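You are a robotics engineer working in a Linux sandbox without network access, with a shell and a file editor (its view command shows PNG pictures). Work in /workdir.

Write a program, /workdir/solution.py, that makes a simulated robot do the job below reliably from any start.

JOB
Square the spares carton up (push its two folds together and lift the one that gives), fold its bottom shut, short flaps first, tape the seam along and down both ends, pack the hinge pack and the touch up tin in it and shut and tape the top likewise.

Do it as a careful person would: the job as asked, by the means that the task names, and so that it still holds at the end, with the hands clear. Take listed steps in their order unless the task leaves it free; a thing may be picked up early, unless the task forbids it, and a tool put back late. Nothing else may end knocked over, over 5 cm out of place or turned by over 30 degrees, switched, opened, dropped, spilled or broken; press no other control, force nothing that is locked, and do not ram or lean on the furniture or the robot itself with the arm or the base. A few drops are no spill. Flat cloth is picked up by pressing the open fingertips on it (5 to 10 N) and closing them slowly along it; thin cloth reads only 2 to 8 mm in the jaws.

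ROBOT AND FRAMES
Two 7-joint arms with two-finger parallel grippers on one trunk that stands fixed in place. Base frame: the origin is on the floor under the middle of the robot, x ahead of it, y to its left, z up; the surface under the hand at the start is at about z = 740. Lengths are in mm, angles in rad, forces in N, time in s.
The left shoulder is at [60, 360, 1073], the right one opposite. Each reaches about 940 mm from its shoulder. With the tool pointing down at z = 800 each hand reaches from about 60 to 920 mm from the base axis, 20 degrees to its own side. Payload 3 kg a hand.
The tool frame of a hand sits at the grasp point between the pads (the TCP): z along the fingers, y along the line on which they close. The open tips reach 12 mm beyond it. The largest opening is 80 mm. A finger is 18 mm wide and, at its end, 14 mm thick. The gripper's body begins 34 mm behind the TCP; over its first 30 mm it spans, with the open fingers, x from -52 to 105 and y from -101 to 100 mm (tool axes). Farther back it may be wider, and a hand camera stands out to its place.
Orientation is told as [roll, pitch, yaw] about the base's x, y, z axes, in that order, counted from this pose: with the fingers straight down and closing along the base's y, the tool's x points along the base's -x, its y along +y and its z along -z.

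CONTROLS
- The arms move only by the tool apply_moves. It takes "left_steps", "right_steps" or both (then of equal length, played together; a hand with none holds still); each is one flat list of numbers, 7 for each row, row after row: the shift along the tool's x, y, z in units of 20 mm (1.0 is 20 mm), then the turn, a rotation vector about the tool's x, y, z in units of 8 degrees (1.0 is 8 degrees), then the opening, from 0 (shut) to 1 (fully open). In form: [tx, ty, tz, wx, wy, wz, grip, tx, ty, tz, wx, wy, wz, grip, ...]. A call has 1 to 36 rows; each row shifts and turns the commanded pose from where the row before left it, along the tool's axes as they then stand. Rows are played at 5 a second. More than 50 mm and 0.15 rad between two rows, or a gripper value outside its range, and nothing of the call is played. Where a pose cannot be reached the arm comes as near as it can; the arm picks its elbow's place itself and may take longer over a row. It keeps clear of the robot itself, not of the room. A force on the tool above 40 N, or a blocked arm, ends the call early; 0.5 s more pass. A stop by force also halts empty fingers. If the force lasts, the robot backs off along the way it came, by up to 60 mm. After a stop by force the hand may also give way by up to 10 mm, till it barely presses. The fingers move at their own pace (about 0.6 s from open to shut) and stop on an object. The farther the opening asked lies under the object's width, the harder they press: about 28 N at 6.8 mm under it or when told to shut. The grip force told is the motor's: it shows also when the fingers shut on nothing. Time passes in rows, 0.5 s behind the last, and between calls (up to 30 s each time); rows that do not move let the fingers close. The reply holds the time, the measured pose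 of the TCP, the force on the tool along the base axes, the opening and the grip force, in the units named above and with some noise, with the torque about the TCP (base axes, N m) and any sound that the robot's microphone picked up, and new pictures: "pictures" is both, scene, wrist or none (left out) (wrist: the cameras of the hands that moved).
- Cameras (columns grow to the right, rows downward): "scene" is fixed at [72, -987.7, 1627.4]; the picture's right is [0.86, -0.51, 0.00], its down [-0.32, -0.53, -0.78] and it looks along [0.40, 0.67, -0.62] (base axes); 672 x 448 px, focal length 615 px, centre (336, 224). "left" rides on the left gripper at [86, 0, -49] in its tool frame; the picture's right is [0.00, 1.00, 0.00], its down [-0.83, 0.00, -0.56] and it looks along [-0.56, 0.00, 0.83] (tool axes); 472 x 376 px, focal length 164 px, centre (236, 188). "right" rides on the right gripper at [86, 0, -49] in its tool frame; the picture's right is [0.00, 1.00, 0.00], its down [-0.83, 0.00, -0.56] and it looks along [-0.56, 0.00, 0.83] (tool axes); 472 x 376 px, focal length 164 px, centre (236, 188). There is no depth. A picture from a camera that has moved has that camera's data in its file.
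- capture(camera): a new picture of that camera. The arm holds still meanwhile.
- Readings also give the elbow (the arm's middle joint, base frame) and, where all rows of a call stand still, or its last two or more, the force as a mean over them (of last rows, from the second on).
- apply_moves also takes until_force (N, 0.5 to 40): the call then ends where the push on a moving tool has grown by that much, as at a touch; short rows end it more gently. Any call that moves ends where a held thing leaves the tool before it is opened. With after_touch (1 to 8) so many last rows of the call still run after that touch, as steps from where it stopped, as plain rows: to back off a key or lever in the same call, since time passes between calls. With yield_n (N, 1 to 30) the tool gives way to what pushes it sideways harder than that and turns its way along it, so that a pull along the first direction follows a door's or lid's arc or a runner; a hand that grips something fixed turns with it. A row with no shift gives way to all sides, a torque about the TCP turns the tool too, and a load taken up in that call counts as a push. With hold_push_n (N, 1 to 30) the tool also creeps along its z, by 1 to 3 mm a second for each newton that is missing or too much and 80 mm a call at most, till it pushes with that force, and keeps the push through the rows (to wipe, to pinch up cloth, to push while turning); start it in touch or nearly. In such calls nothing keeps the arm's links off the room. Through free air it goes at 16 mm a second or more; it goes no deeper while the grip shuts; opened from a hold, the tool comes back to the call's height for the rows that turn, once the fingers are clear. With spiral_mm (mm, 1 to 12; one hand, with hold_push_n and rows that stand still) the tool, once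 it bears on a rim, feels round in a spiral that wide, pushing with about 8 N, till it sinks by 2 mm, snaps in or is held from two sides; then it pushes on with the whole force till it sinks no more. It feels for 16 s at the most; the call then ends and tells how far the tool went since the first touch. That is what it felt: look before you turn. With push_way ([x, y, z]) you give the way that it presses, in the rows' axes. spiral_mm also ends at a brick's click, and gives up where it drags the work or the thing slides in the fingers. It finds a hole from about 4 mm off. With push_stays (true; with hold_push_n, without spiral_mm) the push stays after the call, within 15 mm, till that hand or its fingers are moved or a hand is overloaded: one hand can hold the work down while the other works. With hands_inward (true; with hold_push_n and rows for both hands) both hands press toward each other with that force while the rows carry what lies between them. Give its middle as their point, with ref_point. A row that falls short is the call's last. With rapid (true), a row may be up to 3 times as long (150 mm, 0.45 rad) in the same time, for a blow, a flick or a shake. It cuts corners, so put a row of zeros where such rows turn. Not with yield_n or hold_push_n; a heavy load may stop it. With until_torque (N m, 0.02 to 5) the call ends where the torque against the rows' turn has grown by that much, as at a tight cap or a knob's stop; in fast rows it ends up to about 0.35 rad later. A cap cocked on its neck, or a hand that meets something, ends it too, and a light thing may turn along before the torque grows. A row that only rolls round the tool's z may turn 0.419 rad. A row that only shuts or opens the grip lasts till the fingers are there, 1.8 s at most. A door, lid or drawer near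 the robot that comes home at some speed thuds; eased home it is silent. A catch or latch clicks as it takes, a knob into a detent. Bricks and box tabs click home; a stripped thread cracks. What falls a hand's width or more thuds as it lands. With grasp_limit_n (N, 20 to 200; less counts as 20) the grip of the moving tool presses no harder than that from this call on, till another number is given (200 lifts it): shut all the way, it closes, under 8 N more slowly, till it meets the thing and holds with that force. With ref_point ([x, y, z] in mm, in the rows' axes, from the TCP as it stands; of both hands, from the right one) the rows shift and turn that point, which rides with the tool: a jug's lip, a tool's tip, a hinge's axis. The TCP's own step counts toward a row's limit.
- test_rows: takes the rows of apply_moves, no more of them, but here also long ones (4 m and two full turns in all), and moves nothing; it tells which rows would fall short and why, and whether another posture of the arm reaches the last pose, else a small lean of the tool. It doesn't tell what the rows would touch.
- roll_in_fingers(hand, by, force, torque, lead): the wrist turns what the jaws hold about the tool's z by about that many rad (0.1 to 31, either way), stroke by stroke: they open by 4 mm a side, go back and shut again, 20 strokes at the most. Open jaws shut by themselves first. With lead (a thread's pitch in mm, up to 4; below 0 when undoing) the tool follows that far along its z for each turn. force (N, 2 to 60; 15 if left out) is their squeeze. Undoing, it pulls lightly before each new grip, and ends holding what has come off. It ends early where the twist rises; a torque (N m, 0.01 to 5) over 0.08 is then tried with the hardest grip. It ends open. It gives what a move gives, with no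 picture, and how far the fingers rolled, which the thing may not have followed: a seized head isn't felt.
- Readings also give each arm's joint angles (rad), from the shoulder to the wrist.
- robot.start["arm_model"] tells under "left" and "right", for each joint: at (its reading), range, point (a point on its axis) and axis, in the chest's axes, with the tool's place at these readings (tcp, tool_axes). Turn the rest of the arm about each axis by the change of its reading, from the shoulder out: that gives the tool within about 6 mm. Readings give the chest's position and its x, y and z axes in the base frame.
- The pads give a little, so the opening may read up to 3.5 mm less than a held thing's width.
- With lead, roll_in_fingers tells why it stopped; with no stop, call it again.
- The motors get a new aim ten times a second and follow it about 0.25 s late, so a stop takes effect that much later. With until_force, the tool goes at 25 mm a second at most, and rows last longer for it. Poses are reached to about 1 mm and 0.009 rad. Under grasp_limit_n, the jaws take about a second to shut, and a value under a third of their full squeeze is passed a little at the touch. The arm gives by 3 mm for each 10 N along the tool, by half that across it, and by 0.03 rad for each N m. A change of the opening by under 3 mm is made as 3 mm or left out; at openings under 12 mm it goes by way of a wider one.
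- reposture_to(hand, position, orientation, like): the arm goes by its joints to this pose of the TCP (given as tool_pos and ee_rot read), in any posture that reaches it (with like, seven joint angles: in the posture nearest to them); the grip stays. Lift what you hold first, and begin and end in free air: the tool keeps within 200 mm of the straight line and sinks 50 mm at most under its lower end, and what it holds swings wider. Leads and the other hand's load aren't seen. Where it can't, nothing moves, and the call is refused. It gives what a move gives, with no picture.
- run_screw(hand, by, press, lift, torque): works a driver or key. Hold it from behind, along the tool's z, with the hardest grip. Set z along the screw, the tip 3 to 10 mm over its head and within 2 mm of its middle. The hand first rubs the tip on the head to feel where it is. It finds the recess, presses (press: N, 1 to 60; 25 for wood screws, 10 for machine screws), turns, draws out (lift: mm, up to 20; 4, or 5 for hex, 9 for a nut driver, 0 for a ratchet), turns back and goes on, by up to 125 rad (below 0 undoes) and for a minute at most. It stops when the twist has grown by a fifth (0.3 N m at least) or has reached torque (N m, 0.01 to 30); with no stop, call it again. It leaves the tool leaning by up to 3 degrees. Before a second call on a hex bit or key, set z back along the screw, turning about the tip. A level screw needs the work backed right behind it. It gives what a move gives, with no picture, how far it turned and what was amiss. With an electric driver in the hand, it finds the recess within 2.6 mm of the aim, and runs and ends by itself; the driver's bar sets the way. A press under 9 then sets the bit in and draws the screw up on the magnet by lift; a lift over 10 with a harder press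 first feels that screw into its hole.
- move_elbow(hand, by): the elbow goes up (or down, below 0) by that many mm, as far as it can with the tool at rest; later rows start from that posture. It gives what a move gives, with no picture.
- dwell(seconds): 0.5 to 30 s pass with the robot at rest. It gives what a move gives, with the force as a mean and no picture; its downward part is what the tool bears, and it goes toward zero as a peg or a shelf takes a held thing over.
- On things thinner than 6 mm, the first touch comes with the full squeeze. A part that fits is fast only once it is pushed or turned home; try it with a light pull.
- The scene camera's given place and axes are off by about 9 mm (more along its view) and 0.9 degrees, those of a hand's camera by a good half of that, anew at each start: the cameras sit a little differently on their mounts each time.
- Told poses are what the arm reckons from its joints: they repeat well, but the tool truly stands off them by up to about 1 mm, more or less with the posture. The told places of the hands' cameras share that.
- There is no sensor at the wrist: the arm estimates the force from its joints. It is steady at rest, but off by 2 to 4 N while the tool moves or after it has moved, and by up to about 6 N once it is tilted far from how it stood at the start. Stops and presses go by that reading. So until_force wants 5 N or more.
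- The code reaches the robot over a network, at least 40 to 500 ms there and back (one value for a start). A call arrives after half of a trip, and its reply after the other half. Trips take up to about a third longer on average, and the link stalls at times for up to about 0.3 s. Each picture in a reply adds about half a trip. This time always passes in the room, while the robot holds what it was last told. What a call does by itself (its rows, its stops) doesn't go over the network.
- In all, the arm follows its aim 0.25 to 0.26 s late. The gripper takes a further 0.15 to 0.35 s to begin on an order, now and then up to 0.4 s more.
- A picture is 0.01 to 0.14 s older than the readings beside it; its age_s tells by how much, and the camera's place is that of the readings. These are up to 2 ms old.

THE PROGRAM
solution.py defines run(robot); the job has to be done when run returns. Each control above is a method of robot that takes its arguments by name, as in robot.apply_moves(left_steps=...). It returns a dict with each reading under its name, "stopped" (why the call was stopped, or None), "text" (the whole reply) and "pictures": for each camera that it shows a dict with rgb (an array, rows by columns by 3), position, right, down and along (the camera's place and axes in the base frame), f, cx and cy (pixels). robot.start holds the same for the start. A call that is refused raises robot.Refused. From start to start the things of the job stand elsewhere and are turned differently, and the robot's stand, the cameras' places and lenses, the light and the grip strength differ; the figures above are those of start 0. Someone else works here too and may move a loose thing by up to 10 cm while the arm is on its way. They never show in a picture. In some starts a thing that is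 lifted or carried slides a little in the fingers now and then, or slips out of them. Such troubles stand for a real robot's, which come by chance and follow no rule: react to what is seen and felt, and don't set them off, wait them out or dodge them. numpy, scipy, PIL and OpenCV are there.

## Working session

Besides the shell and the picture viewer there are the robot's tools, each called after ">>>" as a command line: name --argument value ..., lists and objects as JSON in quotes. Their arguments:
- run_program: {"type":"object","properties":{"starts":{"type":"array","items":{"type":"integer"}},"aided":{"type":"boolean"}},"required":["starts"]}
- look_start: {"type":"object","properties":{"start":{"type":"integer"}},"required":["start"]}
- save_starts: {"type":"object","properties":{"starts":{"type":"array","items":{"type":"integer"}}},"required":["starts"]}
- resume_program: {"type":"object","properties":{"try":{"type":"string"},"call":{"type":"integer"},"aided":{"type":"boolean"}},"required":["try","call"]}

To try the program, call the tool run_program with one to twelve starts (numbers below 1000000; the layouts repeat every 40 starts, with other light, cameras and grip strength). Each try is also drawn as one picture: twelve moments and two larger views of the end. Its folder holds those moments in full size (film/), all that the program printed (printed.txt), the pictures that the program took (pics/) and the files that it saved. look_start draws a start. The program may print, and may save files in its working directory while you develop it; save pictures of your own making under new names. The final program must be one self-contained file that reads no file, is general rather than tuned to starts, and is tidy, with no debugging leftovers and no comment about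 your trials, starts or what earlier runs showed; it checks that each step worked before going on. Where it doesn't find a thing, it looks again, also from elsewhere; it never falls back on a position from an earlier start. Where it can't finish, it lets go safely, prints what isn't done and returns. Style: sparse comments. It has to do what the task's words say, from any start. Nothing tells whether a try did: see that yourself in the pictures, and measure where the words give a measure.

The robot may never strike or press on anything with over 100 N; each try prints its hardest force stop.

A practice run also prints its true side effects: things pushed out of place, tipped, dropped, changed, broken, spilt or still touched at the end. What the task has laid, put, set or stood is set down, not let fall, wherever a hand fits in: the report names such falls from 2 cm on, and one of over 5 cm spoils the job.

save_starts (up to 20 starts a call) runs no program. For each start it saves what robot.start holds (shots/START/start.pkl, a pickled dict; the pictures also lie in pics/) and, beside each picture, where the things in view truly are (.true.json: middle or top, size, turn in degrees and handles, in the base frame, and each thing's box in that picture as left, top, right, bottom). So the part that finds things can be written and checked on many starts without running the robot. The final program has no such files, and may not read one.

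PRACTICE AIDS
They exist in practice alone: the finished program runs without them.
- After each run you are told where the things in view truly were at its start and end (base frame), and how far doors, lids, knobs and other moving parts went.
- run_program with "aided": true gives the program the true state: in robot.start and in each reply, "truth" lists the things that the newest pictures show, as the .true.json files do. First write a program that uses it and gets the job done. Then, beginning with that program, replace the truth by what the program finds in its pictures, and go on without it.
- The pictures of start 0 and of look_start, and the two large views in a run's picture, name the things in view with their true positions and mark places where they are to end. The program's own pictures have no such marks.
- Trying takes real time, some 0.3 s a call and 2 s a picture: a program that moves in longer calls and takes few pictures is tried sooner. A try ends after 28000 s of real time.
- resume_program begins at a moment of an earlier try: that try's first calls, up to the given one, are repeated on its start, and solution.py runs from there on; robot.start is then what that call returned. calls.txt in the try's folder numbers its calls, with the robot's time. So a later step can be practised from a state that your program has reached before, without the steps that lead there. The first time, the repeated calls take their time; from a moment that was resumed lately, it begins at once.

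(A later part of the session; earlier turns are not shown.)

>>> run_program --starts '[172,173,174,175,176,177,178,179,180,181,182,183]'

```text
start 172: the program ran to its end; ended at 747 s after 314 calls; force stops 0; side effects: none; picture: runs/069_start172/film.png
truly, at the start (base frame, mm): spares carton middle [700.0, 16.0, 742.0], turned -74.0 degrees; hinge pack middle [552.0, 205.0, 760.0], turned -53.0 degrees; spares carton inside top [660.0, 5.0, 813.0], turned -74.0 degrees; touch up tin middle [678.0, 184.0, 769.0], turned -151.0 degrees; spares carton back bottom flap middle [657.0, -141.0, 751.0], turned to 0.0 degrees (shut 90.0, open 0.0); spares carton back wall middle [738.0, -119.0, 751.0], turned to 178.0 degrees (shut 90.0, open 0.0); circuit breaker middle [635.0, 425.0, 778.0], turned -90.0 degrees; spares carton back top flap middle [819.0, -96.0, 751.0], turned to 0.0 degrees (shut 90.0, open 0.0); spares carton front bottom flap middle [619.0, -7.0, 742.0], turned to 0.0 degrees (shut 90.0, open 0.0); circuit breaker middle [635.0, 475.0, 778.0], turned -90.0 degrees; spares carton left bottom flap middle [615.0, 23.0, 748.0], turned to 0.0 degrees (shut 90.0, open 0.0); thumb screw middle [535.0, 510.0, 758.0], turned -90.0 degrees; spares carton left wall middle [692.0, 45.0, 748.0], turned to 2.0 degrees (shut 90.0, open 0.0); spares carton front top flap middle [781.0, 39.0, 742.0], turned to 0.0 degrees (shut 90.0, open 0.0); fault current switch middle [635.0, 540.0, 778.0], turned -90.0 degrees; spares carton left top flap middle [769.0, 67.0, 748.0], turned to 0.0 degrees (shut 90.0, open 0.0)
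truly, at the end (base frame, mm): spares carton middle [594.0, 46.0, 790.0], turned 0.0 degrees; spares carton back top flap middle [595.0, -62.0, 838.0], turned to 90.3 degrees (shut 90.0, open 0.0); spares carton front top flap middle [594.0, 10.0, 838.0], turned to 90.3 degrees (shut 90.0, open 0.0); spares carton left top flap middle [528.0, -26.0, 834.0], turned to 89.9 degrees (shut 90.0, open 0.0); spares carton right top flap middle [661.0, -25.0, 834.0], turned to 89.9 degrees (shut 90.0, open 0.0); spares carton back wall middle [595.0, -98.0, 790.0], turned to 90.2 degrees (shut 90.0, open 0.0); spares carton left wall middle [493.0, -27.0, 790.0], turned to 89.8 degrees (shut 90.0, open 0.0); blue tape gun middle [683.0, -449.0, 769.0], turned 24.0 degrees; circuit breaker middle [635.0, 425.0, 778.0], turned -90.0 degrees; spares carton leaflet middle [996.0, -94.0, 873.0], turned -99.0 degrees
truly, parts that move: spares carton back bottom flap turns from 90 (shut) to 0 (open) degrees: 0 at the start, 0 to 90.3 on the way, 90 at the end; spares carton back wall turns from 90 (shut) to 0 (open) degrees: 178 at the start, 76.8 to 178 on the way, 90.2 at the end; spares carton back top flap turns from 90 (shut) to 0 (open) degrees: 0 at the start, -66.2 to 90.3 on the way, 90.3 at the end; spares carton front bottom flap turns from 90 (shut) to 0 (open) degrees: 0 at the start, 0 to 90.3 on the way, 90 at the end; spares carton left bottom flap turns from 90 (shut) to 0 (open) degrees: 0 at the start, 0 to 93.4 on the way, 89.7 at the end; spares carton left wall turns from 90 (shut) to 0 (open) degrees: 2 at the start, 2 to 103.2 on the way, 89.8 at the end; spares carton front top flap turns from 90 (shut) to 0 (open) degrees: 0 at the start, -67.7 to 90.3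 on the way, 90.3 at the end; spares carton left top flap turns from 90 (shut) to 0 (open) degrees: 0 at the start, -0.9 to 93.1 on the way, 89.9 at the end
Could not put in: the hand is empty.
The carton is packed, and shut and taped at both ends.

start 173: the program ran to its end; ended at 712 s after 305 calls; force stops 0; side effects: none; picture: runs/069_start173/film.png
truly, at the start (base frame, mm): hinge pack middle [657.0, 220.0, 760.0], turned 41.0 degrees; spares carton inside top [681.0, -57.0, 813.0], turned -122.0 degrees; touch up tin middle [724.0, 112.0, 769.0], turned -8.0 degrees; circuit breaker middle [635.0, 425.0, 778.0], turned -90.0 degrees; spares carton right bottom flap middle [558.0, -181.0, 744.0], turned to -0.0 degrees (shut 90.0, open 0.0); spares carton back bottom flap middle [571.0, -153.0, 751.0], turned to 0.0 degrees (shut 90.0, open 0.0); circuit breaker middle [635.0, 475.0, 778.0], turned -90.0 degrees; circuit breaker middle [765.0, 440.0, 778.0], turned -90.0 degrees; spares carton right wall middle [625.0, -224.0, 744.0], turned to 2.0 degrees (shut 90.0, open 0.0); spares carton back wall middle [641.0, -198.0, 751.0], turned to 178.0 degrees (shut 90.0, open 0.0); circuit breaker middle [765.0, 490.0, 778.0], turned -90.0 degrees; thumb screw middle [535.0, 510.0, 758.0], turned -90.0 degrees; spares carton left bottom flap middle [665.0, -12.0, 748.0], turned to 0.0 degrees (shut 90.0, open 0.0); fault current switch middle [635.0, 540.0, 778.0], turned -90.0 degrees; spares carton right top flap middle [693.0, -266.0, 744.0], turned to -0.0 degrees (shut 90.0, open 0.0); spares carton back top flap middle [712.0, -243.0, 751.0], turned to 0.0 degrees (shut 90.0, open 0.0)
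truly, at the end (base frame, mm): spares carton middle [595.0, 45.0, 790.0], turned 0.0 degrees; spares carton back top flap middle [596.0, -63.0, 838.0], turned to 90.2 degrees (shut 90.0, open 0.0); spares carton front top flap middle [595.0, 9.0, 838.0], turned to 90.3 degrees (shut 90.0, open 0.0); spares carton left top flap middle [530.0, -27.0, 834.0], turned to 89.9 degrees (shut 90.0, open 0.0); spares carton right top flap middle [662.0, -27.0, 834.0], turned to 89.9 degrees (shut 90.0, open 0.0); spares carton back wall middle [596.0, -99.0, 790.0], turned to 90.2 degrees (shut 90.0, open 0.0); spares carton left wall middle [494.0, -27.0, 790.0], turned to 89.8 degrees (shut 90.0, open 0.0); spares carton right wall middle [698.0, -26.0, 790.0], turned to 89.8 degrees (shut 90.0, open 0.0); blue tape gun middle [658.0, -447.0, 769.0], turned 11.0 degrees; circuit breaker middle [635.0, 425.0, 778.0], turned -90.0 degrees; spares carton leaflet middle [989.0, -140.0, 873.0], turned -90.0 degrees
truly, parts that move: spares carton right bottom flap turns from 90 (shut) to 0 (open) degrees: -0 at the start, -0 to 93.3 on the way, 89.7 at the end; spares carton back bottom flap turns from 90 (shut) to 0 (open) degrees: 0 at the start, 0 to 90.3 on the way, 90 at the end; spares carton right wall turns from 90 (shut) to 0 (open) degrees: 2 at the start, 2 to 102.4 on the way, 89.8 at the end; spares carton back wall turns from 90 (shut) to 0 (open) degrees: 178 at the start, 77.6 to 178 on the way, 90.2 at the end; spares carton left bottom flap turns from 90 (shut) to 0 (open) degrees: 0 at the start, 0 to 93.6 on the way, 89.7 at the end; spares carton right top flap turns from 90 (shut) to 0 (open) degrees: -0 at the start, -0.1 to 93.7 on the way, 89.9 at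 the end; spares carton back top flap turns from 90 (shut) to 0 (open) degrees: 0 at the start, -66.2 to 90.3 on the way, 90.2 at the end; spares carton front bottom flap turns from 90 (shut) to 0 (open) degrees: 0 at the start, 0 to 90.3 on the way, 90 at the end
Could not set aside: the hand is empty.
The carton is packed, and shut and taped at both ends.

start 174: the program ran to its end; ended at 790 s after 322 calls; force stops 0; side effects: none; picture: runs/069_start174/film.png
truly, at the start (base frame, mm): spares carton middle [623.0, -167.0, 742.0], turned -58.0 degrees; hinge pack middle [579.0, 133.0, 760.0], turned -162.0 degrees; spares carton inside top [587.0, -189.0, 813.0], turned -58.0 degrees; touch up tin middle [727.0, 44.0, 769.0], turned 157.0 degrees; spares carton left bottom flap middle [539.0, -184.0, 748.0], turned to 0.0 degrees (shut 90.0, open 0.0); spares carton front bottom flap middle [552.0, -212.0, 742.0], turned to 0.0 degrees (shut 90.0, open 0.0); spares carton left wall middle [607.0, -141.0, 748.0], turned to 2.0 degrees (shut 90.0, open 0.0); spares carton back bottom flap middle [627.0, -330.0, 751.0], turned to 0.0 degrees (shut 90.0, open 0.0); spares carton right bottom flap middle [646.0, -353.0, 744.0], turned to -0.0 degrees (shut 90.0, open 0.0); spares carton back wall middle [697.0, -285.0, 751.0], turned to 178.0 degrees (shut 90.0, open 0.0); spares carton left top flap middle [674.0, -99.0, 748.0], turned to 0.0 degrees (shut 90.0, open 0.0); spares carton front top flap middle [694.0, -122.0, 742.0], turned to 0.0 degrees (shut 90.0, open 0.0); spares carton right wall middle [714.0, -311.0, 744.0], turned to 2.0 degrees (shut 90.0, open 0.0); circuit breaker middle [635.0, 325.0, 778.0], turned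 -90.0 degrees; spares carton back top flap middle [768.0, -240.0, 751.0], turned to 0.0 degrees (shut 90.0, open 0.0); circuit breaker middle [635.0, 375.0, 778.0], turned -90.0 degrees
truly, at the end (base frame, mm): spares carton middle [596.0, 49.0, 790.0], turned -1.0 degrees; spares carton back top flap middle [594.0, -59.0, 838.0], turned to 90.3 degrees (shut 90.0, open 0.0); spares carton front top flap middle [595.0, 14.0, 838.0], turned to 90.3 degrees (shut 90.0, open 0.0); spares carton right top flap middle [661.0, -24.0, 834.0], turned to 90.0 degrees (shut 90.0, open 0.0); spares carton left top flap middle [528.0, -21.0, 834.0], turned to 90.0 degrees (shut 90.0, open 0.0); spares carton back wall middle [593.0, -94.0, 790.0], turned to 90.2 degrees (shut 90.0, open 0.0); spares carton right wall middle [696.0, -24.0, 790.0], turned to 89.8 degrees (shut 90.0, open 0.0); spares carton left wall middle [493.0, -21.0, 790.0], turned to 89.8 degrees (shut 90.0, open 0.0); circuit breaker middle [635.0, 325.0, 778.0], turned -90.0 degrees; circuit breaker middle [635.0, 375.0, 778.0], turned -90.0 degrees; circuit breaker middle [765.0, 340.0, 778.0], turned -90.0 degrees; thumb screw middle [535.0, 410.0, 758.0], turned -90.0 degrees; spares carton leaflet middle [960.0, -223.0, 873.0], turned -73.0 degrees; circuit breaker middle [765.0, 390.0, 778.0], turned -90.0 degrees; fault current switch middle [635.0, 440.0, 778.0], turned -90.0 degrees
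truly, parts that move: spares carton left bottom flap turns from 90 (shut) to 0 (open) degrees: 0 at the start, 0 to 93.2 on the way, 89.7 at the end; spares carton front bottom flap turns from 90 (shut) to 0 (open) degrees: 0 at the start, 0 to 90.3 on the way, 90 at the end; spares carton left wall turns from 90 (shut) to 0 (open) degrees: 2 at the start, 2 to 104.6 on the way, 89.8 at the end; spares carton back bottom flap turns from 90 (shut) to 0 (open) degrees: 0 at the start, 0 to 90.3 on the way, 90 at the end; spares carton right bottom flap turns from 90 (shut) to 0 (open) degrees: -0 at the start, -0.1 to 93.9 on the way, 89.7 at the end; spares carton back wall turns from 90 (shut) to 0 (open) degrees: 178 at the start, 75.4 to 178 on the way, 90.2 at the end; spares carton left top flap turns from 90 (shut) to 0 (open) degrees: 0 at the start, -1.1 to 93.2 on the way, 90 at the end; spares carton front top flap turns from 90 (shut) to 0 (open) degrees: 0 at the start, -66.5 to 90.3 on the way, 90.3 at the end
Could not set aside: the hand is empty.
Could not take gun: the hand is empty.
The carton is packed, and shut and taped at both ends.

start 175: the program ran to its end; ended at 938 s after 355 calls; force stops 0; side effects: none; picture: runs/069_start175/film.png
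truly, at the start (base frame, mm): spares carton middle [700.0, -160.0, 742.0], turned -90.0 degrees; hinge pack middle [864.0, -17.0, 760.0], turned -100.0 degrees; spares carton inside top [658.0, -160.0, 813.0], turned -90.0 degrees; touch up tin middle [692.0, 83.0, 769.0], turned -20.0 degrees; spares carton back bottom flap middle [616.0, -300.0, 751.0], turned to 0.0 degrees (shut 90.0, open 0.0); spares carton front bottom flap middle [616.0, -160.0, 742.0], turned to 0.0 degrees (shut 90.0, open 0.0); spares carton left bottom flap middle [620.0, -130.0, 748.0], turned to 0.0 degrees (shut 90.0, open 0.0); spares carton right bottom flap middle [620.0, -330.0, 744.0], turned to -0.0 degrees (shut 90.0, open 0.0); spares carton back wall middle [700.0, -300.0, 751.0], turned to 178.0 degrees (shut 90.0, open 0.0); spares carton left wall middle [700.0, -130.0, 748.0], turned to 2.0 degrees (shut 90.0, open 0.0); spares carton right wall middle [700.0, -330.0, 744.0], turned to 2.0 degrees (shut 90.0, open 0.0); circuit breaker middle [685.0, 325.0, 778.0], turned -90.0 degrees; circuit breaker middle [685.0, 375.0, 778.0], turned -90.0 degrees; thumb screw middle [585.0, 410.0, 758.0], turned -90.0 degrees; spares carton back top flap middle [784.0, -300.0, 751.0], turned to 0.0 degrees (shut 90.0, open 0.0); spares carton left top flap middle [780.0, -130.0, 748.0], turned to 0.0 degrees (shut 90.0, open 0.0)
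truly, at the end (base frame, mm): spares carton middle [594.0, 45.0, 790.0], turned 0.0 degrees; spares carton back top flap middle [595.0, -63.0, 838.0], turned to 90.3 degrees (shut 90.0, open 0.0); spares carton front top flap middle [595.0, 9.0, 838.0], turned to 90.3 degrees (shut 90.0, open 0.0); spares carton left top flap middle [529.0, -27.0, 834.0], turned to 90.0 degrees (shut 90.0, open 0.0); spares carton right top flap middle [661.0, -27.0, 834.0], turned to 90.0 degrees (shut 90.0, open 0.0); spares carton back wall middle [596.0, -99.0, 790.0], turned to 90.2 degrees (shut 90.0, open 0.0); spares carton left wall middle [493.0, -28.0, 790.0], turned to 89.8 degrees (shut 90.0, open 0.0); spares carton right wall middle [697.0, -27.0, 790.0], turned to 89.8 degrees (shut 90.0, open 0.0); circuit breaker middle [685.0, 325.0, 778.0], turned -90.0 degrees; circuit breaker middle [685.0, 375.0, 778.0], turned -90.0 degrees; thumb screw middle [585.0, 410.0, 758.0], turned -90.0 degrees; circuit breaker middle [815.0, 340.0, 778.0], turned -90.0 degrees; fault current switch middle [685.0, 440.0, 778.0], turned -90.0 degrees; circuit breaker middle [815.0, 390.0, 778.0], turned -90.0 degrees
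truly, parts that move: spares carton back bottom flap turns from 90 (shut) to 0 (open) degrees: 0 at the start, -0.6 to 90.3 on the way, 90 at the end; spares carton front bottom flap turns from 90 (shut) to 0 (open) degrees: 0 at the start, 0 to 90.2 on the way, 90 at the end; spares carton left bottom flap turns from 90 (shut) to 0 (open) degrees: 0 at the start, 0 to 93.6 on the way, 89.7 at the end; spares carton right bottom flap turns from 90 (shut) to 0 (open) degrees: -0 at the start, -0 to 93.6 on the way, 89.7 at the end; spares carton back wall turns from 90 (shut) to 0 (open) degrees: 178 at the start, 74.6 to 178 on the way, 90.2 at the end; spares carton left wall turns from 90 (shut) to 0 (open) degrees: 2 at the start, 2 to 105.4 on the way, 89.8 at the end; spares carton right wall turns from 90 (shut) to 0 (open) degrees: 2 at the start, 2 to 105.4 on the way, 89.8 at the end; spares carton back top flap turns from 90 (shut) to 0 (open) degrees: 0 at the start, -66 to 90.3 on the way, 90.3 at the end
Could not set aside: the hand is empty.
Could not tape: the hand is empty.
Could not take gun: the hand is empty.
The carton is packed, and shut and taped at both ends.

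start 176: the program ran to its end; ended at 783 s after 305 calls; force stops 0; side effects: none; picture: runs/069_start176/film.png
truly, at the start (base frame, mm): hinge pack middle [729.0, 234.0, 760.0], turned 157.0 degrees; spares carton inside top [770.0, 24.0, 813.0], turned 175.0 degrees; touch up tin middle [827.0, 143.0, 769.0], turned 117.0 degrees; circuit breaker middle [685.0, 425.0, 778.0], turned -90.0 degrees; circuit breaker middle [685.0, 475.0, 778.0], turned -90.0 degrees; spares carton back top flap middle [619.0, -88.0, 751.0], turned to 0.0 degrees (shut 90.0, open 0.0); thumb screw middle [585.0, 510.0, 758.0], turned -90.0 degrees; circuit breaker middle [815.0, 440.0, 778.0], turned -90.0 degrees; fault current switch middle [685.0, 540.0, 778.0], turned -90.0 degrees; spares carton back wall middle [627.0, -5.0, 751.0], turned to 178.0 degrees (shut 90.0, open 0.0); spares carton back bottom flap middle [635.0, 79.0, 751.0], turned to 0.0 degrees (shut 90.0, open 0.0); circuit breaker middle [815.0, 490.0, 778.0], turned -90.0 degrees; spares carton front top flap middle [758.0, -101.0, 742.0], turned to 0.0 degrees (shut 90.0, open 0.0); circuit breaker middle [815.0, 540.0, 778.0], turned -90.0 degrees; spares carton left top flap middle [789.0, -100.0, 748.0], turned to 0.0 degrees (shut 90.0, open 0.0); spares carton front bottom flap middle [774.0, 66.0, 742.0], turned to 0.0 degrees (shut 90.0, open 0.0)
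truly, at the end (base frame, mm): spares carton middle [595.0, 46.0, 790.0], turned 0.0 degrees; spares carton back top flap middle [595.0, -62.0, 838.0], turned to 90.3 degrees (shut 90.0, open 0.0); spares carton front top flap middle [595.0, 10.0, 838.0], turned to 90.3 degrees (shut 90.0, open 0.0); spares carton left top flap middle [529.0, -25.0, 834.0], turned to 90.0 degrees (shut 90.0, open 0.0); spares carton right top flap middle [661.0, -26.0, 834.0], turned to 90.0 degrees (shut 90.0, open 0.0); spares carton back wall middle [595.0, -98.0, 790.0], turned to 90.2 degrees (shut 90.0, open 0.0); spares carton left wall middle [493.0, -25.0, 790.0], turned to 89.8 degrees (shut 90.0, open 0.0); blue tape gun middle [756.0, -395.0, 769.0], turned 25.0 degrees; circuit breaker middle [685.0, 425.0, 778.0], turned -90.0 degrees
truly, parts that move: spares carton back top flap turns from 90 (shut) to 0 (open) degrees: 0 at the start, -66.1 to 90.3 on the way, 90.3 at the end; spares carton back wall turns from 90 (shut) to 0 (open) degrees: 178 at the start, 75.9 to 178 on the way, 90.2 at the end; spares carton back bottom flap turns from 90 (shut) to 0 (open) degrees: 0 at the start, 0 to 90.3 on the way, 90 at the end; spares carton front top flap turns from 90 (shut) to 0 (open) degrees: 0 at the start, -67.6 to 90.3 on the way, 90.3 at the end; spares carton left top flap turns from 90 (shut) to 0 (open) degrees: 0 at the start, -1 to 93.8 on the way, 90 at the end; spares carton front bottom flap turns from 90 (shut) to 0 (open) degrees: 0 at the start, 0 to 90.3 on the way, 90 at the end; spares carton left bottom flap turns from 90 (shut) to 0 (open) degrees: 0 at the start, 0 to 94.3 on the way, 89.7 at the end; spares carton left wall turns from 90 (shut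) to 0 (open) degrees: 2 at the start, 2 to 104.1 on the way, 89.8 at the end
The carton is packed, and shut and taped at both ends.

start 177: the program ran to its end; ended at 803 s after 297 calls; force stops 0; side effects: none; picture: runs/069_start177/film.png
truly, at the start (base frame, mm): hinge pack middle [838.0, 66.0, 760.0], turned 23.0 degrees; spares carton inside top [712.0, -149.0, 813.0], turned -117.0 degrees; touch up tin middle [818.0, 204.0, 769.0], turned -36.0 degrees; spares carton back bottom flap middle [611.0, -255.0, 751.0], turned to 0.0 degrees (shut 90.0, open 0.0); spares carton right bottom flap middle [601.0, -283.0, 744.0], turned to -0.0 degrees (shut 90.0, open 0.0); spares carton back wall middle [685.0, -293.0, 751.0], turned to 178.0 degrees (shut 90.0, open 0.0); spares carton front bottom flap middle [674.0, -130.0, 742.0], turned to 0.0 degrees (shut 90.0, open 0.0); spares carton back top flap middle [760.0, -331.0, 751.0], turned to 0.0 degrees (shut 90.0, open 0.0); spares carton right top flap middle [743.0, -356.0, 744.0], turned to -0.0 degrees (shut 90.0, open 0.0); spares carton left bottom flap middle [692.0, -105.0, 748.0], turned to 0.0 degrees (shut 90.0, open 0.0); spares carton left wall middle [763.0, -141.0, 748.0], turned to 2.0 degrees (shut 90.0, open 0.0); spares carton front top flap middle [824.0, -206.0, 742.0], turned to 0.0 degrees (shut 90.0, open 0.0); spares carton left top flap middle [834.0, -178.0, 748.0], turned to 0.0 degrees (shut 90.0, open 0.0); circuit breaker middle [735.0, 375.0, 778.0], turned -90.0 degrees; circuit breaker middle [735.0, 425.0, 778.0], turned -90.0 degrees; blue tape gun middle [819.0, -515.0, 769.0], turned 4.0 degrees
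truly, at the end (base frame, mm): spares carton middle [630.0, 35.0, 790.0], turned 0.0 degrees; spares carton back top flap middle [631.0, -73.0, 838.0], turned to 90.3 degrees (shut 90.0, open 0.0); spares carton front top flap middle [630.0, -1.0, 838.0], turned to 90.3 degrees (shut 90.0, open 0.0); spares carton left top flap middle [564.0, -37.0, 834.0], turned to 89.9 degrees (shut 90.0, open 0.0); spares carton right top flap middle [697.0, -36.0, 834.0], turned to 89.9 degrees (shut 90.0, open 0.0); spares carton back wall middle [631.0, -109.0, 790.0], turned to 90.4 degrees (shut 90.0, open 0.0); spares carton left wall middle [529.0, -38.0, 790.0], turned to 89.6 degrees (shut 90.0, open 0.0); spares carton right wall middle [732.0, -36.0, 790.0], turned to 89.6 degrees (shut 90.0, open 0.0); circuit breaker middle [735.0, 375.0, 778.0], turned -90.0 degrees; circuit breaker middle [735.0, 425.0, 778.0], turned -90.0 degrees
truly, parts that move: spares carton back bottom flap turns from 90 (shut) to 0 (open) degrees: 0 at the start, 0 to 90.3 on the way, 90 at the end; spares carton right bottom flap turns from 90 (shut) to 0 (open) degrees: -0 at the start, -0 to 93.8 on the way, 89.7 at the end; spares carton back wall turns from 90 (shut) to 0 (open) degrees: 178 at the start, 76.8 to 178 on the way, 90.4 at the end; spares carton front bottom flap turns from 90 (shut) to 0 (open) degrees: 0 at the start, 0 to 90.2 on the way, 90 at the end; spares carton back top flap turns from 90 (shut) to 0 (open) degrees: 0 at the start, -66 to 90.3 on the way, 90.3 at the end; spares carton right top flap turns from 90 (shut) to 0 (open) degrees: -0 at the start, -0.1 to 93.8 on the way, 89.9 at the end; spares carton left bottom flap turns from 90 (shut) to 0 (open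) degrees: 0 at the start, 0 to 93.6 on the way, 89.7 at the end; spares carton left wall turns from 90 (shut) to 0 (open) degrees: 2 at the start, 2 to 103.2 on the way, 89.6 at the end
The carton is packed, and shut and taped at both ends.

start 178: the program ran to its end; ended at 749 s after 306 calls; force stops 0; side effects: none; picture: runs/069_start178/film.png
truly, at the start (base frame, mm): spares carton middle [601.0, -161.0, 742.0], turned 27.0 degrees; hinge pack middle [551.0, 69.0, 760.0], turned 11.0 degrees; spares carton inside top [620.0, -198.0, 813.0], turned 27.0 degrees; touch up tin middle [707.0, 123.0, 769.0], turned 32.0 degrees; spares carton left bottom flap middle [610.0, -245.0, 748.0], turned to 0.0 degrees (shut 90.0, open 0.0); spares carton back top flap middle [687.0, -22.0, 751.0], turned to 0.0 degrees (shut 90.0, open 0.0); blue tape gun middle [678.0, -415.0, 769.0], turned 7.0 degrees; spares carton front bottom flap middle [639.0, -235.0, 742.0], turned to 0.0 degrees (shut 90.0, open 0.0); spares carton left wall middle [574.0, -174.0, 748.0], turned to 2.0 degrees (shut 90.0, open 0.0); circuit breaker middle [635.0, 425.0, 778.0], turned -90.0 degrees; spares carton back bottom flap middle [764.0, -172.0, 751.0], turned to 0.0 degrees (shut 90.0, open 0.0); spares carton front top flap middle [563.0, -86.0, 742.0], turned to 0.0 degrees (shut 90.0, open 0.0); spares carton left top flap middle [538.0, -103.0, 748.0], turned to 0.0 degrees (shut 90.0, open 0.0); circuit breaker middle [765.0, 440.0, 778.0], turned -90.0 degrees; circuit breaker middle [635.0, 475.0, 778.0], turned -90.0 degrees; spares carton back wall middle [726.0, -97.0, 751.0], turned to 178.0 degrees (shut 90.0, open 0.0)
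truly, at the end (base frame, mm): spares carton middle [595.0, 46.0, 790.0], turned 0.0 degrees; spares carton front top flap middle [595.0, 10.0, 838.0], turned to 90.3 degrees (shut 90.0, open 0.0); spares carton back top flap middle [595.0, -62.0, 838.0], turned to 90.3 degrees (shut 90.0, open 0.0); spares carton left top flap middle [529.0, -26.0, 834.0], turned to 90.0 degrees (shut 90.0, open 0.0); spares carton right top flap middle [661.0, -26.0, 834.0], turned to 90.0 degrees (shut 90.0, open 0.0); spares carton back wall middle [595.0, -98.0, 790.0], turned to 90.2 degrees (shut 90.0, open 0.0); spares carton left wall middle [493.0, -26.0, 790.0], turned to 89.8 degrees (shut 90.0, open 0.0); blue tape gun middle [680.0, -418.0, 769.0], turned 7.0 degrees; circuit breaker middle [635.0, 425.0, 778.0], turned -90.0 degrees; spares carton leaflet middle [973.0, -222.0, 873.0], turned -84.0 degrees
truly, parts that move: spares carton left bottom flap turns from 90 (shut) to 0 (open) degrees: 0 at the start, 0 to 93.6 on the way, 89.7 at the end; spares carton back top flap turns from 90 (shut) to 0 (open) degrees: 0 at the start, -67.2 to 90.3 on the way, 90.3 at the end; spares carton front bottom flap turns from 90 (shut) to 0 (open) degrees: 0 at the start, 0 to 90.3 on the way, 90 at the end; spares carton left wall turns from 90 (shut) to 0 (open) degrees: 2 at the start, 2 to 103.2 on the way, 89.8 at the end; spares carton back bottom flap turns from 90 (shut) to 0 (open) degrees: 0 at the start, 0 to 90.3 on the way, 90 at the end; spares carton front top flap turns from 90 (shut) to 0 (open) degrees: 0 at the start, -66.6 to 90.3 on the way, 90.3 at the end; spares carton left top flap turns from 90 (shut) to 0 (open) degrees: 0 at the start, -0.8 to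 93.5 on the way, 90 at the end; spares carton back wall turns from 90 (shut) to 0 (open) degrees: 178 at the start, 76.8 to 178 on the way, 90.2 at the end
The carton is packed, and shut and taped at both ends.

start 179: the program ran to its end; ended at 752 s after 311 calls; force stops 0; side effects: none; picture: runs/069_start179/film.png
truly, at the start (base frame, mm): spares carton middle [563.0, -92.0, 742.0], turned -63.0 degrees; hinge pack middle [641.0, 195.0, 760.0], turned -57.0 degrees; spares carton inside top [525.0, -112.0, 813.0], turned -63.0 degrees; touch up tin middle [797.0, 85.0, 769.0], turned 41.0 degrees; spares carton back bottom flap middle [552.0, -255.0, 751.0], turned to 0.0 degrees (shut 90.0, open 0.0); spares carton back wall middle [626.0, -217.0, 751.0], turned to 178.0 degrees (shut 90.0, open 0.0); spares carton back top flap middle [701.0, -179.0, 751.0], turned to 0.0 degrees (shut 90.0, open 0.0); spares carton front bottom flap middle [488.0, -131.0, 742.0], turned to 0.0 degrees (shut 90.0, open 0.0); spares carton left bottom flap middle [478.0, -102.0, 748.0], turned to 0.0 degrees (shut 90.0, open 0.0); circuit breaker middle [635.0, 375.0, 778.0], turned -90.0 degrees; spares carton left wall middle [549.0, -66.0, 748.0], turned to 2.0 degrees (shut 90.0, open 0.0); circuit breaker middle [635.0, 425.0, 778.0], turned -90.0 degrees; spares carton front top flap middle [637.0, -54.0, 742.0], turned to 0.0 degrees (shut 90.0, open 0.0); thumb screw middle [535.0, 460.0, 758.0], turned -90.0 degrees; blue tape gun middle [761.0, -530.0, 769.0], turned 5.0 degrees; spares carton left top flap middle [620.0, -29.0, 748.0], turned to 0.0 degrees (shut 90.0, open 0.0)
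truly, at the end (base frame, mm): spares carton middle [595.0, 45.0, 790.0], turned 0.0 degrees; spares carton back top flap middle [594.0, -63.0, 838.0], turned to 90.3 degrees (shut 90.0, open 0.0); spares carton front top flap middle [595.0, 10.0, 838.0], turned to 90.3 degrees (shut 90.0, open 0.0); spares carton left top flap middle [528.0, -26.0, 834.0], turned to 90.0 degrees (shut 90.0, open 0.0); spares carton right top flap middle [661.0, -27.0, 834.0], turned to 90.0 degrees (shut 90.0, open 0.0); spares carton back wall middle [594.0, -98.0, 790.0], turned to 90.2 degrees (shut 90.0, open 0.0); spares carton left wall middle [493.0, -26.0, 790.0], turned to 89.8 degrees (shut 90.0, open 0.0); circuit breaker middle [635.0, 375.0, 778.0], turned -90.0 degrees; circuit breaker middle [635.0, 425.0, 778.0], turned -90.0 degrees; spares carton leaflet middle [964.0, -209.0, 873.0], turned -86.0 degrees; circuit breaker middle [765.0, 390.0, 778.0], turned -90.0 degrees; thumb screw middle [535.0, 460.0, 758.0], turned -90.0 degrees
truly, parts that move: spares carton back bottom flap turns from 90 (shut) to 0 (open) degrees: 0 at the start, -0.1 to 90.3 on the way, 90 at the end; spares carton back wall turns from 90 (shut) to 0 (open) degrees: 178 at the start, 77 to 178 on the way, 90.2 at the end; spares carton back top flap turns from 90 (shut) to 0 (open) degrees: 0 at the start, -66.3 to 90.3 on the way, 90.3 at the end; spares carton front bottom flap turns from 90 (shut) to 0 (open) degrees: 0 at the start, 0 to 90.3 on the way, 90 at the end; spares carton left bottom flap turns from 90 (shut) to 0 (open) degrees: 0 at the start, 0 to 93.4 on the way, 89.7 at the end; spares carton left wall turns from 90 (shut) to 0 (open) degrees: 2 at the start, 2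 to 103 on the way, 89.8 at the end; spares carton front top flap turns from 90 (shut) to 0 (open) degrees: 0 at the start, -66.2 to 90.3 on the way, 90.3 at the end; spares carton left top flap turns from 90 (shut) to 0 (open) degrees: 0 at the start, -0.7 to 93.3 on the way, 90 at the end
Could not set aside: the hand is empty.
The carton is packed, and shut and taped at both ends.

start 180: the program ran to its end; ended at 721 s after 312 calls; force stops 0; side effects: none; picture: runs/069_start180/film.png
truly, at the start (base frame, mm): spares carton middle [656.0, -151.0, 742.0], turned -123.0 degrees; hinge pack middle [584.0, 80.0, 760.0], turned 14.0 degrees; spares carton inside top [620.0, -129.0, 813.0], turned -123.0 degrees; touch up tin middle [716.0, 128.0, 769.0], turned 151.0 degrees; circuit breaker middle [635.0, 325.0, 778.0], turned -90.0 degrees; circuit breaker middle [765.0, 340.0, 778.0], turned -90.0 degrees; spares carton back bottom flap middle [510.0, -224.0, 751.0], turned to 0.0 degrees (shut 90.0, open 0.0); circuit breaker middle [635.0, 375.0, 778.0], turned -90.0 degrees; spares carton right bottom flap middle [497.0, -252.0, 744.0], turned to -0.0 degrees (shut 90.0, open 0.0); spares carton back wall middle [580.0, -269.0, 751.0], turned to 178.0 degrees (shut 90.0, open 0.0); spares carton right wall middle [564.0, -295.0, 744.0], turned to 2.0 degrees (shut 90.0, open 0.0); circuit breaker middle [765.0, 390.0, 778.0], turned -90.0 degrees; spares carton back top flap middle [651.0, -314.0, 751.0], turned to 0.0 degrees (shut 90.0, open 0.0); spares carton right top flap middle [632.0, -338.0, 744.0], turned to -0.0 degrees (shut 90.0, open 0.0); fault current switch middle [635.0, 440.0, 778.0], turned -90.0 degrees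; spares carton front bottom flap middle [585.0, -106.0, 742.0], turned to 0.0 degrees (shut 90.0, open 0.0)
truly, at the end (base frame, mm): spares carton middle [594.0, 44.0, 790.0], turned 1.0 degrees; spares carton back top flap middle [595.0, -64.0, 838.0], turned to 90.3 degrees (shut 90.0, open 0.0); spares carton front top flap middle [594.0, 9.0, 838.0], turned to 90.3 degrees (shut 90.0, open 0.0); spares carton left top flap middle [528.0, -28.0, 834.0], turned to 89.9 degrees (shut 90.0, open 0.0); spares carton right top flap middle [661.0, -27.0, 834.0], turned to 89.9 degrees (shut 90.0, open 0.0); spares carton back wall middle [595.0, -99.0, 790.0], turned to 90.2 degrees (shut 90.0, open 0.0); spares carton left wall middle [493.0, -29.0, 790.0], turned to 89.8 degrees (shut 90.0, open 0.0); spares carton right wall middle [696.0, -27.0, 790.0], turned to 89.8 degrees (shut 90.0, open 0.0); circuit breaker middle [635.0, 325.0, 778.0], turned -90.0 degrees; circuit breaker middle [635.0, 375.0, 778.0], turned -90.0 degrees; circuit breaker middle [765.0, 340.0, 778.0], turned -90.0 degrees; spares carton leaflet middle [947.0, -187.0, 873.0], turned -80.0 degrees; thumb screw middle [535.0, 410.0, 758.0], turned -90.0 degrees; circuit breaker middle [765.0, 390.0, 778.0], turned -90.0 degrees; fault current switch middle [635.0, 440.0, 778.0], turned -90.0 degrees
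truly, parts that move: spares carton back bottom flap turns from 90 (shut) to 0 (open) degrees: 0 at the start, 0 to 90.3 on the way, 90 at the end; spares carton right bottom flap turns from 90 (shut) to 0 (open) degrees: -0 at the start, -0 to 93.4 on the way, 89.7 at the end; spares carton back wall turns from 90 (shut) to 0 (open) degrees: 178 at the start, 79 to 178 on the way, 90.2 at the end; spares carton right wall turns from 90 (shut) to 0 (open) degrees: 2 at the start, 2 to 101 on the way, 89.8 at the end; spares carton back top flap turns from 90 (shut) to 0 (open) degrees: 0 at the start, -65.8 to 90.3 on the way, 90.3 at the end; spares carton right top flap turns from 90 (shut) to 0 (open) degrees: -0 at the start, -0.1 to 93.3 on the way, 89.9 at the end; spares carton front bottom flap turns from 90 (shut) to 0 (open) degrees: 0 at the start, 0 to 90.1 on the way, 90 at the end; spares carton left bottom flap turns from 90 (shut) to 0 (open) degrees: 0 at the start, 0 to 94.2 on the way, 89.7 at the end
The carton is packed, and shut and taped at both ends.

start 181: the program ran to its end; ended at 695 s after 307 calls; force stops 0; side effects: none; picture: runs/069_start181/film.png
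truly, at the start (base frame, mm): spares carton middle [748.0, 141.0, 742.0], turned -100.0 degrees; hinge pack middle [548.0, 226.0, 760.0], turned -129.0 degrees; spares carton inside top [706.0, 148.0, 813.0], turned -100.0 degrees; touch up tin middle [560.0, 57.0, 769.0], turned 64.0 degrees; blue tape gun middle [641.0, -294.0, 769.0], turned 10.0 degrees; circuit breaker middle [635.0, 475.0, 778.0], turned -90.0 degrees; thumb screw middle [535.0, 560.0, 758.0], turned -90.0 degrees; circuit breaker middle [635.0, 525.0, 778.0], turned -90.0 degrees; spares carton back wall middle [723.0, 3.0, 751.0], turned to 178.0 degrees (shut 90.0, open 0.0); spares carton back bottom flap middle [640.0, 18.0, 751.0], turned to 0.0 degrees (shut 90.0, open 0.0); spares carton left bottom flap middle [674.0, 185.0, 748.0], turned to 0.0 degrees (shut 90.0, open 0.0); spares carton back top flap middle [805.0, -12.0, 751.0], turned to 0.0 degrees (shut 90.0, open 0.0); spares carton front bottom flap middle [665.0, 156.0, 742.0], turned to 0.0 degrees (shut 90.0, open 0.0); spares carton leaflet middle [978.0, -184.0, 873.0], turned -93.0 degrees; fault current switch middle [635.0, 590.0, 778.0], turned -90.0 degrees; spares carton left wall middle [753.0, 171.0, 748.0], turned to 2.0 degrees (shut 90.0, open 0.0)
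truly, at the end (base frame, mm): spares carton middle [594.0, 87.0, 790.0], turned 0.0 degrees; spares carton back top flap middle [594.0, -21.0, 838.0], turned to 90.3 degrees (shut 90.0, open 0.0); spares carton front top flap middle [594.0, 51.0, 838.0], turned to 90.3 degrees (shut 90.0, open 0.0); spares carton left top flap middle [528.0, 15.0, 834.0], turned to 89.9 degrees (shut 90.0, open 0.0); spares carton right top flap middle [660.0, 15.0, 834.0], turned to 89.9 degrees (shut 90.0, open 0.0); spares carton back wall middle [594.0, -57.0, 790.0], turned to 90.2 degrees (shut 90.0, open 0.0); spares carton left wall middle [492.0, 15.0, 790.0], turned to 89.8 degrees (shut 90.0, open 0.0); blue tape gun middle [644.0, -293.0, 769.0], turned 10.0 degrees; circuit breaker middle [635.0, 475.0, 778.0], turned -90.0 degrees; spares carton leaflet middle [978.0, -184.0, 873.0], turned -93.0 degrees
truly, parts that move: spares carton back wall turns from 90 (shut) to 0 (open) degrees: 178 at the start, 76.1 to 178 on the way, 90.2 at the end; spares carton back bottom flap turns from 90 (shut) to 0 (open) degrees: 0 at the start, 0 to 90.3 on the way, 90 at the end; spares carton left bottom flap turns from 90 (shut) to 0 (open) degrees: 0 at the start, 0 to 93.6 on the way, 89.7 at the end; spares carton back top flap turns from 90 (shut) to 0 (open) degrees: 0 at the start, -65.3 to 90.3 on the way, 90.3 at the end; spares carton front bottom flap turns from 90 (shut) to 0 (open) degrees: 0 at the start, 0 to 90.3 on the way, 90 at the end; spares carton left wall turns from 90 (shut) to 0 (open) degrees: 2 at the start, 2 to 103.9 on the way, 89.8 at the end; spares carton left top flap turns from 90 (shut) to 0 (open) degrees: 0 at the start, 0 to 93 on the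 way, 89.9 at the end; spares carton front top flap turns from 90 (shut) to 0 (open) degrees: 0 at the start, -65.4 to 90.3 on the way, 90.3 at the end
The carton is packed, and shut and taped at both ends.

start 182: the program ran to its end; ended at 700 s after 299 calls; force stops 0; side effects: none; picture: runs/069_start182/film.png
truly, at the start (base frame, mm): spares carton middle [602.0, -20.0, 742.0], turned -71.0 degrees; hinge pack middle [588.0, 150.0, 760.0], turned -117.0 degrees; spares carton inside top [562.0, -34.0, 813.0], turned -71.0 degrees; touch up tin middle [741.0, 137.0, 769.0], turned -17.0 degrees; spares carton back wall middle [648.0, -152.0, 751.0], turned to 178.0 degrees (shut 90.0, open 0.0); spares carton right wall middle [658.0, -181.0, 744.0], turned to 2.0 degrees (shut 90.0, open 0.0); spares carton back bottom flap middle [569.0, -180.0, 751.0], turned to 0.0 degrees (shut 90.0, open 0.0); spares carton right bottom flap middle [582.0, -207.0, 744.0], turned to -0.0 degrees (shut 90.0, open 0.0); spares carton back top flap middle [727.0, -125.0, 751.0], turned to 0.0 degrees (shut 90.0, open 0.0); spares carton right top flap middle [733.0, -154.0, 744.0], turned to -0.0 degrees (shut 90.0, open 0.0); circuit breaker middle [685.0, 425.0, 778.0], turned -90.0 degrees; spares carton front bottom flap middle [523.0, -48.0, 742.0], turned to 0.0 degrees (shut 90.0, open 0.0); spares carton left wall middle [592.0, 8.0, 748.0], turned to 2.0 degrees (shut 90.0, open 0.0); spares carton front top flap middle [681.0, 7.0, 742.0], turned to 0.0 degrees (shut 90.0, open 0.0); spares carton left bottom flap middle [516.0, -18.0, 748.0], turned to 0.0 degrees (shut 90.0, open 0.0); blue tape gun middle [695.0, -430.0, 769.0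], turned -1.0 degrees
truly, at the end (base frame, mm): spares carton middle [594.0, 30.0, 790.0], turned 1.0 degrees; spares carton back top flap middle [596.0, -78.0, 838.0], turned to 90.3 degrees (shut 90.0, open 0.0); spares carton front top flap middle [595.0, -6.0, 838.0], turned to 90.3 degrees (shut 90.0, open 0.0); spares carton left top flap middle [529.0, -44.0, 834.0], turned to 89.9 degrees (shut 90.0, open 0.0); spares carton right top flap middle [662.0, -41.0, 834.0], turned to 89.9 degrees (shut 90.0, open 0.0); spares carton back wall middle [597.0, -114.0, 790.0], turned to 90.2 degrees (shut 90.0, open 0.0); spares carton left wall middle [494.0, -44.0, 790.0], turned to 89.8 degrees (shut 90.0, open 0.0); spares carton right wall middle [697.0, -40.0, 790.0], turned to 89.8 degrees (shut 90.0, open 0.0); blue tape gun middle [693.0, -429.0, 769.0], turned -1.0 degrees; circuit breaker middle [685.0, 425.0, 778.0], turned -90.0 degrees
truly, parts that move: spares carton back wall turns from 90 (shut) to 0 (open) degrees: 178 at the start, 75.4 to 178 on the way, 90.2 at the end; spares carton right wall turns from 90 (shut) to 0 (open) degrees: 2 at the start, 2 to 104.6 on the way, 89.8 at the end; spares carton back bottom flap turns from 90 (shut) to 0 (open) degrees: 0 at the start, -0.2 to 90.3 on the way, 90 at the end; spares carton right bottom flap turns from 90 (shut) to 0 (open) degrees: -0 at the start, -0 to 93.7 on the way, 89.7 at the end; spares carton back top flap turns from 90 (shut) to 0 (open) degrees: 0 at the start, -66.4 to 90.3 on the way, 90.3 at the end; spares carton right top flap turns from 90 (shut) to 0 (open) degrees: -0 at the start, -0.7 to 93.1 on the way, 89.9 at the end; spares carton front bottom flap turns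 from 90 (shut) to 0 (open) degrees: 0 at the start, 0 to 90.2 on the way, 90 at the end; spares carton left wall turns from 90 (shut) to 0 (open) degrees: 2 at the start, 2 to 104.6 on the way, 89.8 at the end
The carton is packed, and shut and taped at both ends.

start 183: the program ran to its end; ended at 752 s after 327 calls; force stops 0; side effects: none; picture: runs/069_start183/film.png
truly, at the start (base frame, mm): spares carton middle [688.0, 30.0, 742.0], turned -73.0 degrees; hinge pack middle [770.0, 216.0, 760.0], turned -101.0 degrees; spares carton inside top [648.0, 18.0, 813.0], turned -73.0 degrees; touch up tin middle [815.0, 341.0, 769.0], turned 156.0 degrees; spares carton back bottom flap middle [648.0, -128.0, 751.0], turned to 0.0 degrees (shut 90.0, open 0.0); spares carton front bottom flap middle [608.0, 6.0, 742.0], turned to 0.0 degrees (shut 90.0, open 0.0); spares carton back wall middle [728.0, -104.0, 751.0], turned to 178.0 degrees (shut 90.0, open 0.0); spares carton left bottom flap middle [603.0, 36.0, 748.0], turned to 0.0 degrees (shut 90.0, open 0.0); spares carton left wall middle [679.0, 59.0, 748.0], turned to 2.0 degrees (shut 90.0, open 0.0); spares carton back top flap middle [808.0, -80.0, 751.0], turned to 0.0 degrees (shut 90.0, open 0.0); blue tape gun middle [748.0, -390.0, 769.0], turned -1.0 degrees; spares carton front top flap middle [768.0, 54.0, 742.0], turned to 0.0 degrees (shut 90.0, open 0.0); spares carton left top flap middle [756.0, 82.0, 748.0], turned to 0.0 degrees (shut 90.0, open 0.0); thumb screw middle [635.0, 560.0, 758.0], turned -90.0 degrees
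truly, at the end (base frame, mm): spares carton middle [636.0, 34.0, 790.0], turned 1.0 degrees; spares carton back top flap middle [639.0, -74.0, 838.0], turned to 90.3 degrees (shut 90.0, open 0.0); spares carton front top flap middle [637.0, -1.0, 838.0], turned to 90.3 degrees (shut 90.0, open 0.0); spares carton left top flap middle [571.0, -39.0, 834.0], turned to 90.0 degrees (shut 90.0, open 0.0); spares carton right top flap middle [704.0, -36.0, 834.0], turned to 90.0 degrees (shut 90.0, open 0.0); spares carton back wall middle [639.0, -109.0, 790.0], turned to 90.2 degrees (shut 90.0, open 0.0); spares carton left wall middle [536.0, -40.0, 790.0], turned to 89.8 degrees (shut 90.0, open 0.0); blue tape gun middle [748.0, -391.0, 769.0], turned -2.0 degrees
truly, parts that move: spares carton back bottom flap turns from 90 (shut) to 0 (open) degrees: 0 at the start, -0.2 to 90.3 on the way, 90 at the end; spares carton front bottom flap turns from 90 (shut) to 0 (open) degrees: 0 at the start, 0 to 90.3 on the way, 90 at the end; spares carton back wall turns from 90 (shut) to 0 (open) degrees: 178 at the start, 76.6 to 178 on the way, 90.2 at the end; spares carton left bottom flap turns from 90 (shut) to 0 (open) degrees: 0 at the start, 0 to 93.8 on the way, 89.7 at the end; spares carton left wall turns from 90 (shut) to 0 (open) degrees: 2 at the start, 2 to 103.4 on the way, 89.8 at the end; spares carton back top flap turns from 90 (shut) to 0 (open) degrees: 0 at the start, -66.4 to 90.3 on the way, 90.3 at the end; spares carton front top flap turns from 90 (shut) to 0 (open) degrees: 0 at the start, -65.6 to 90.3 on the way, 90.3 at the end; spares carton left top flap turns from 90 (shut) to 0 (open) degrees: 0 at the start, -0.7 to 93.3 on the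 way, 90 at the end
Could not put in: the hand is empty.
Could not put in: the hand is empty.
The carton is packed, and shut and taped at both ends.
```

```bash
cd /workdir; python3 dev/finals.py 069; grep -c "Could not" runs/06[89]*/printed.txt | grep -v ':0'; grep -h "Could not" runs/06[89]*/printed.txt | sort | uniq -c
```

```text
runs/068_start164/printed.txt:2
runs/068_start165/printed.txt:3
runs/068_start171/printed.txt:1
runs/069_start172/printed.txt:1
runs/069_start173/printed.txt:1
runs/069_start174/printed.txt:2
runs/069_start175/printed.txt:3
runs/069_start179/printed.txt:1
runs/069_start183/printed.txt:2
      1 Could not put gun back: the hand is empty.
      4 Could not put in: the hand is empty.
      7 Could not set aside: the hand is empty.
      2 Could not take gun: the hand is empty.
      2 Could not tape: the hand is empty.
```

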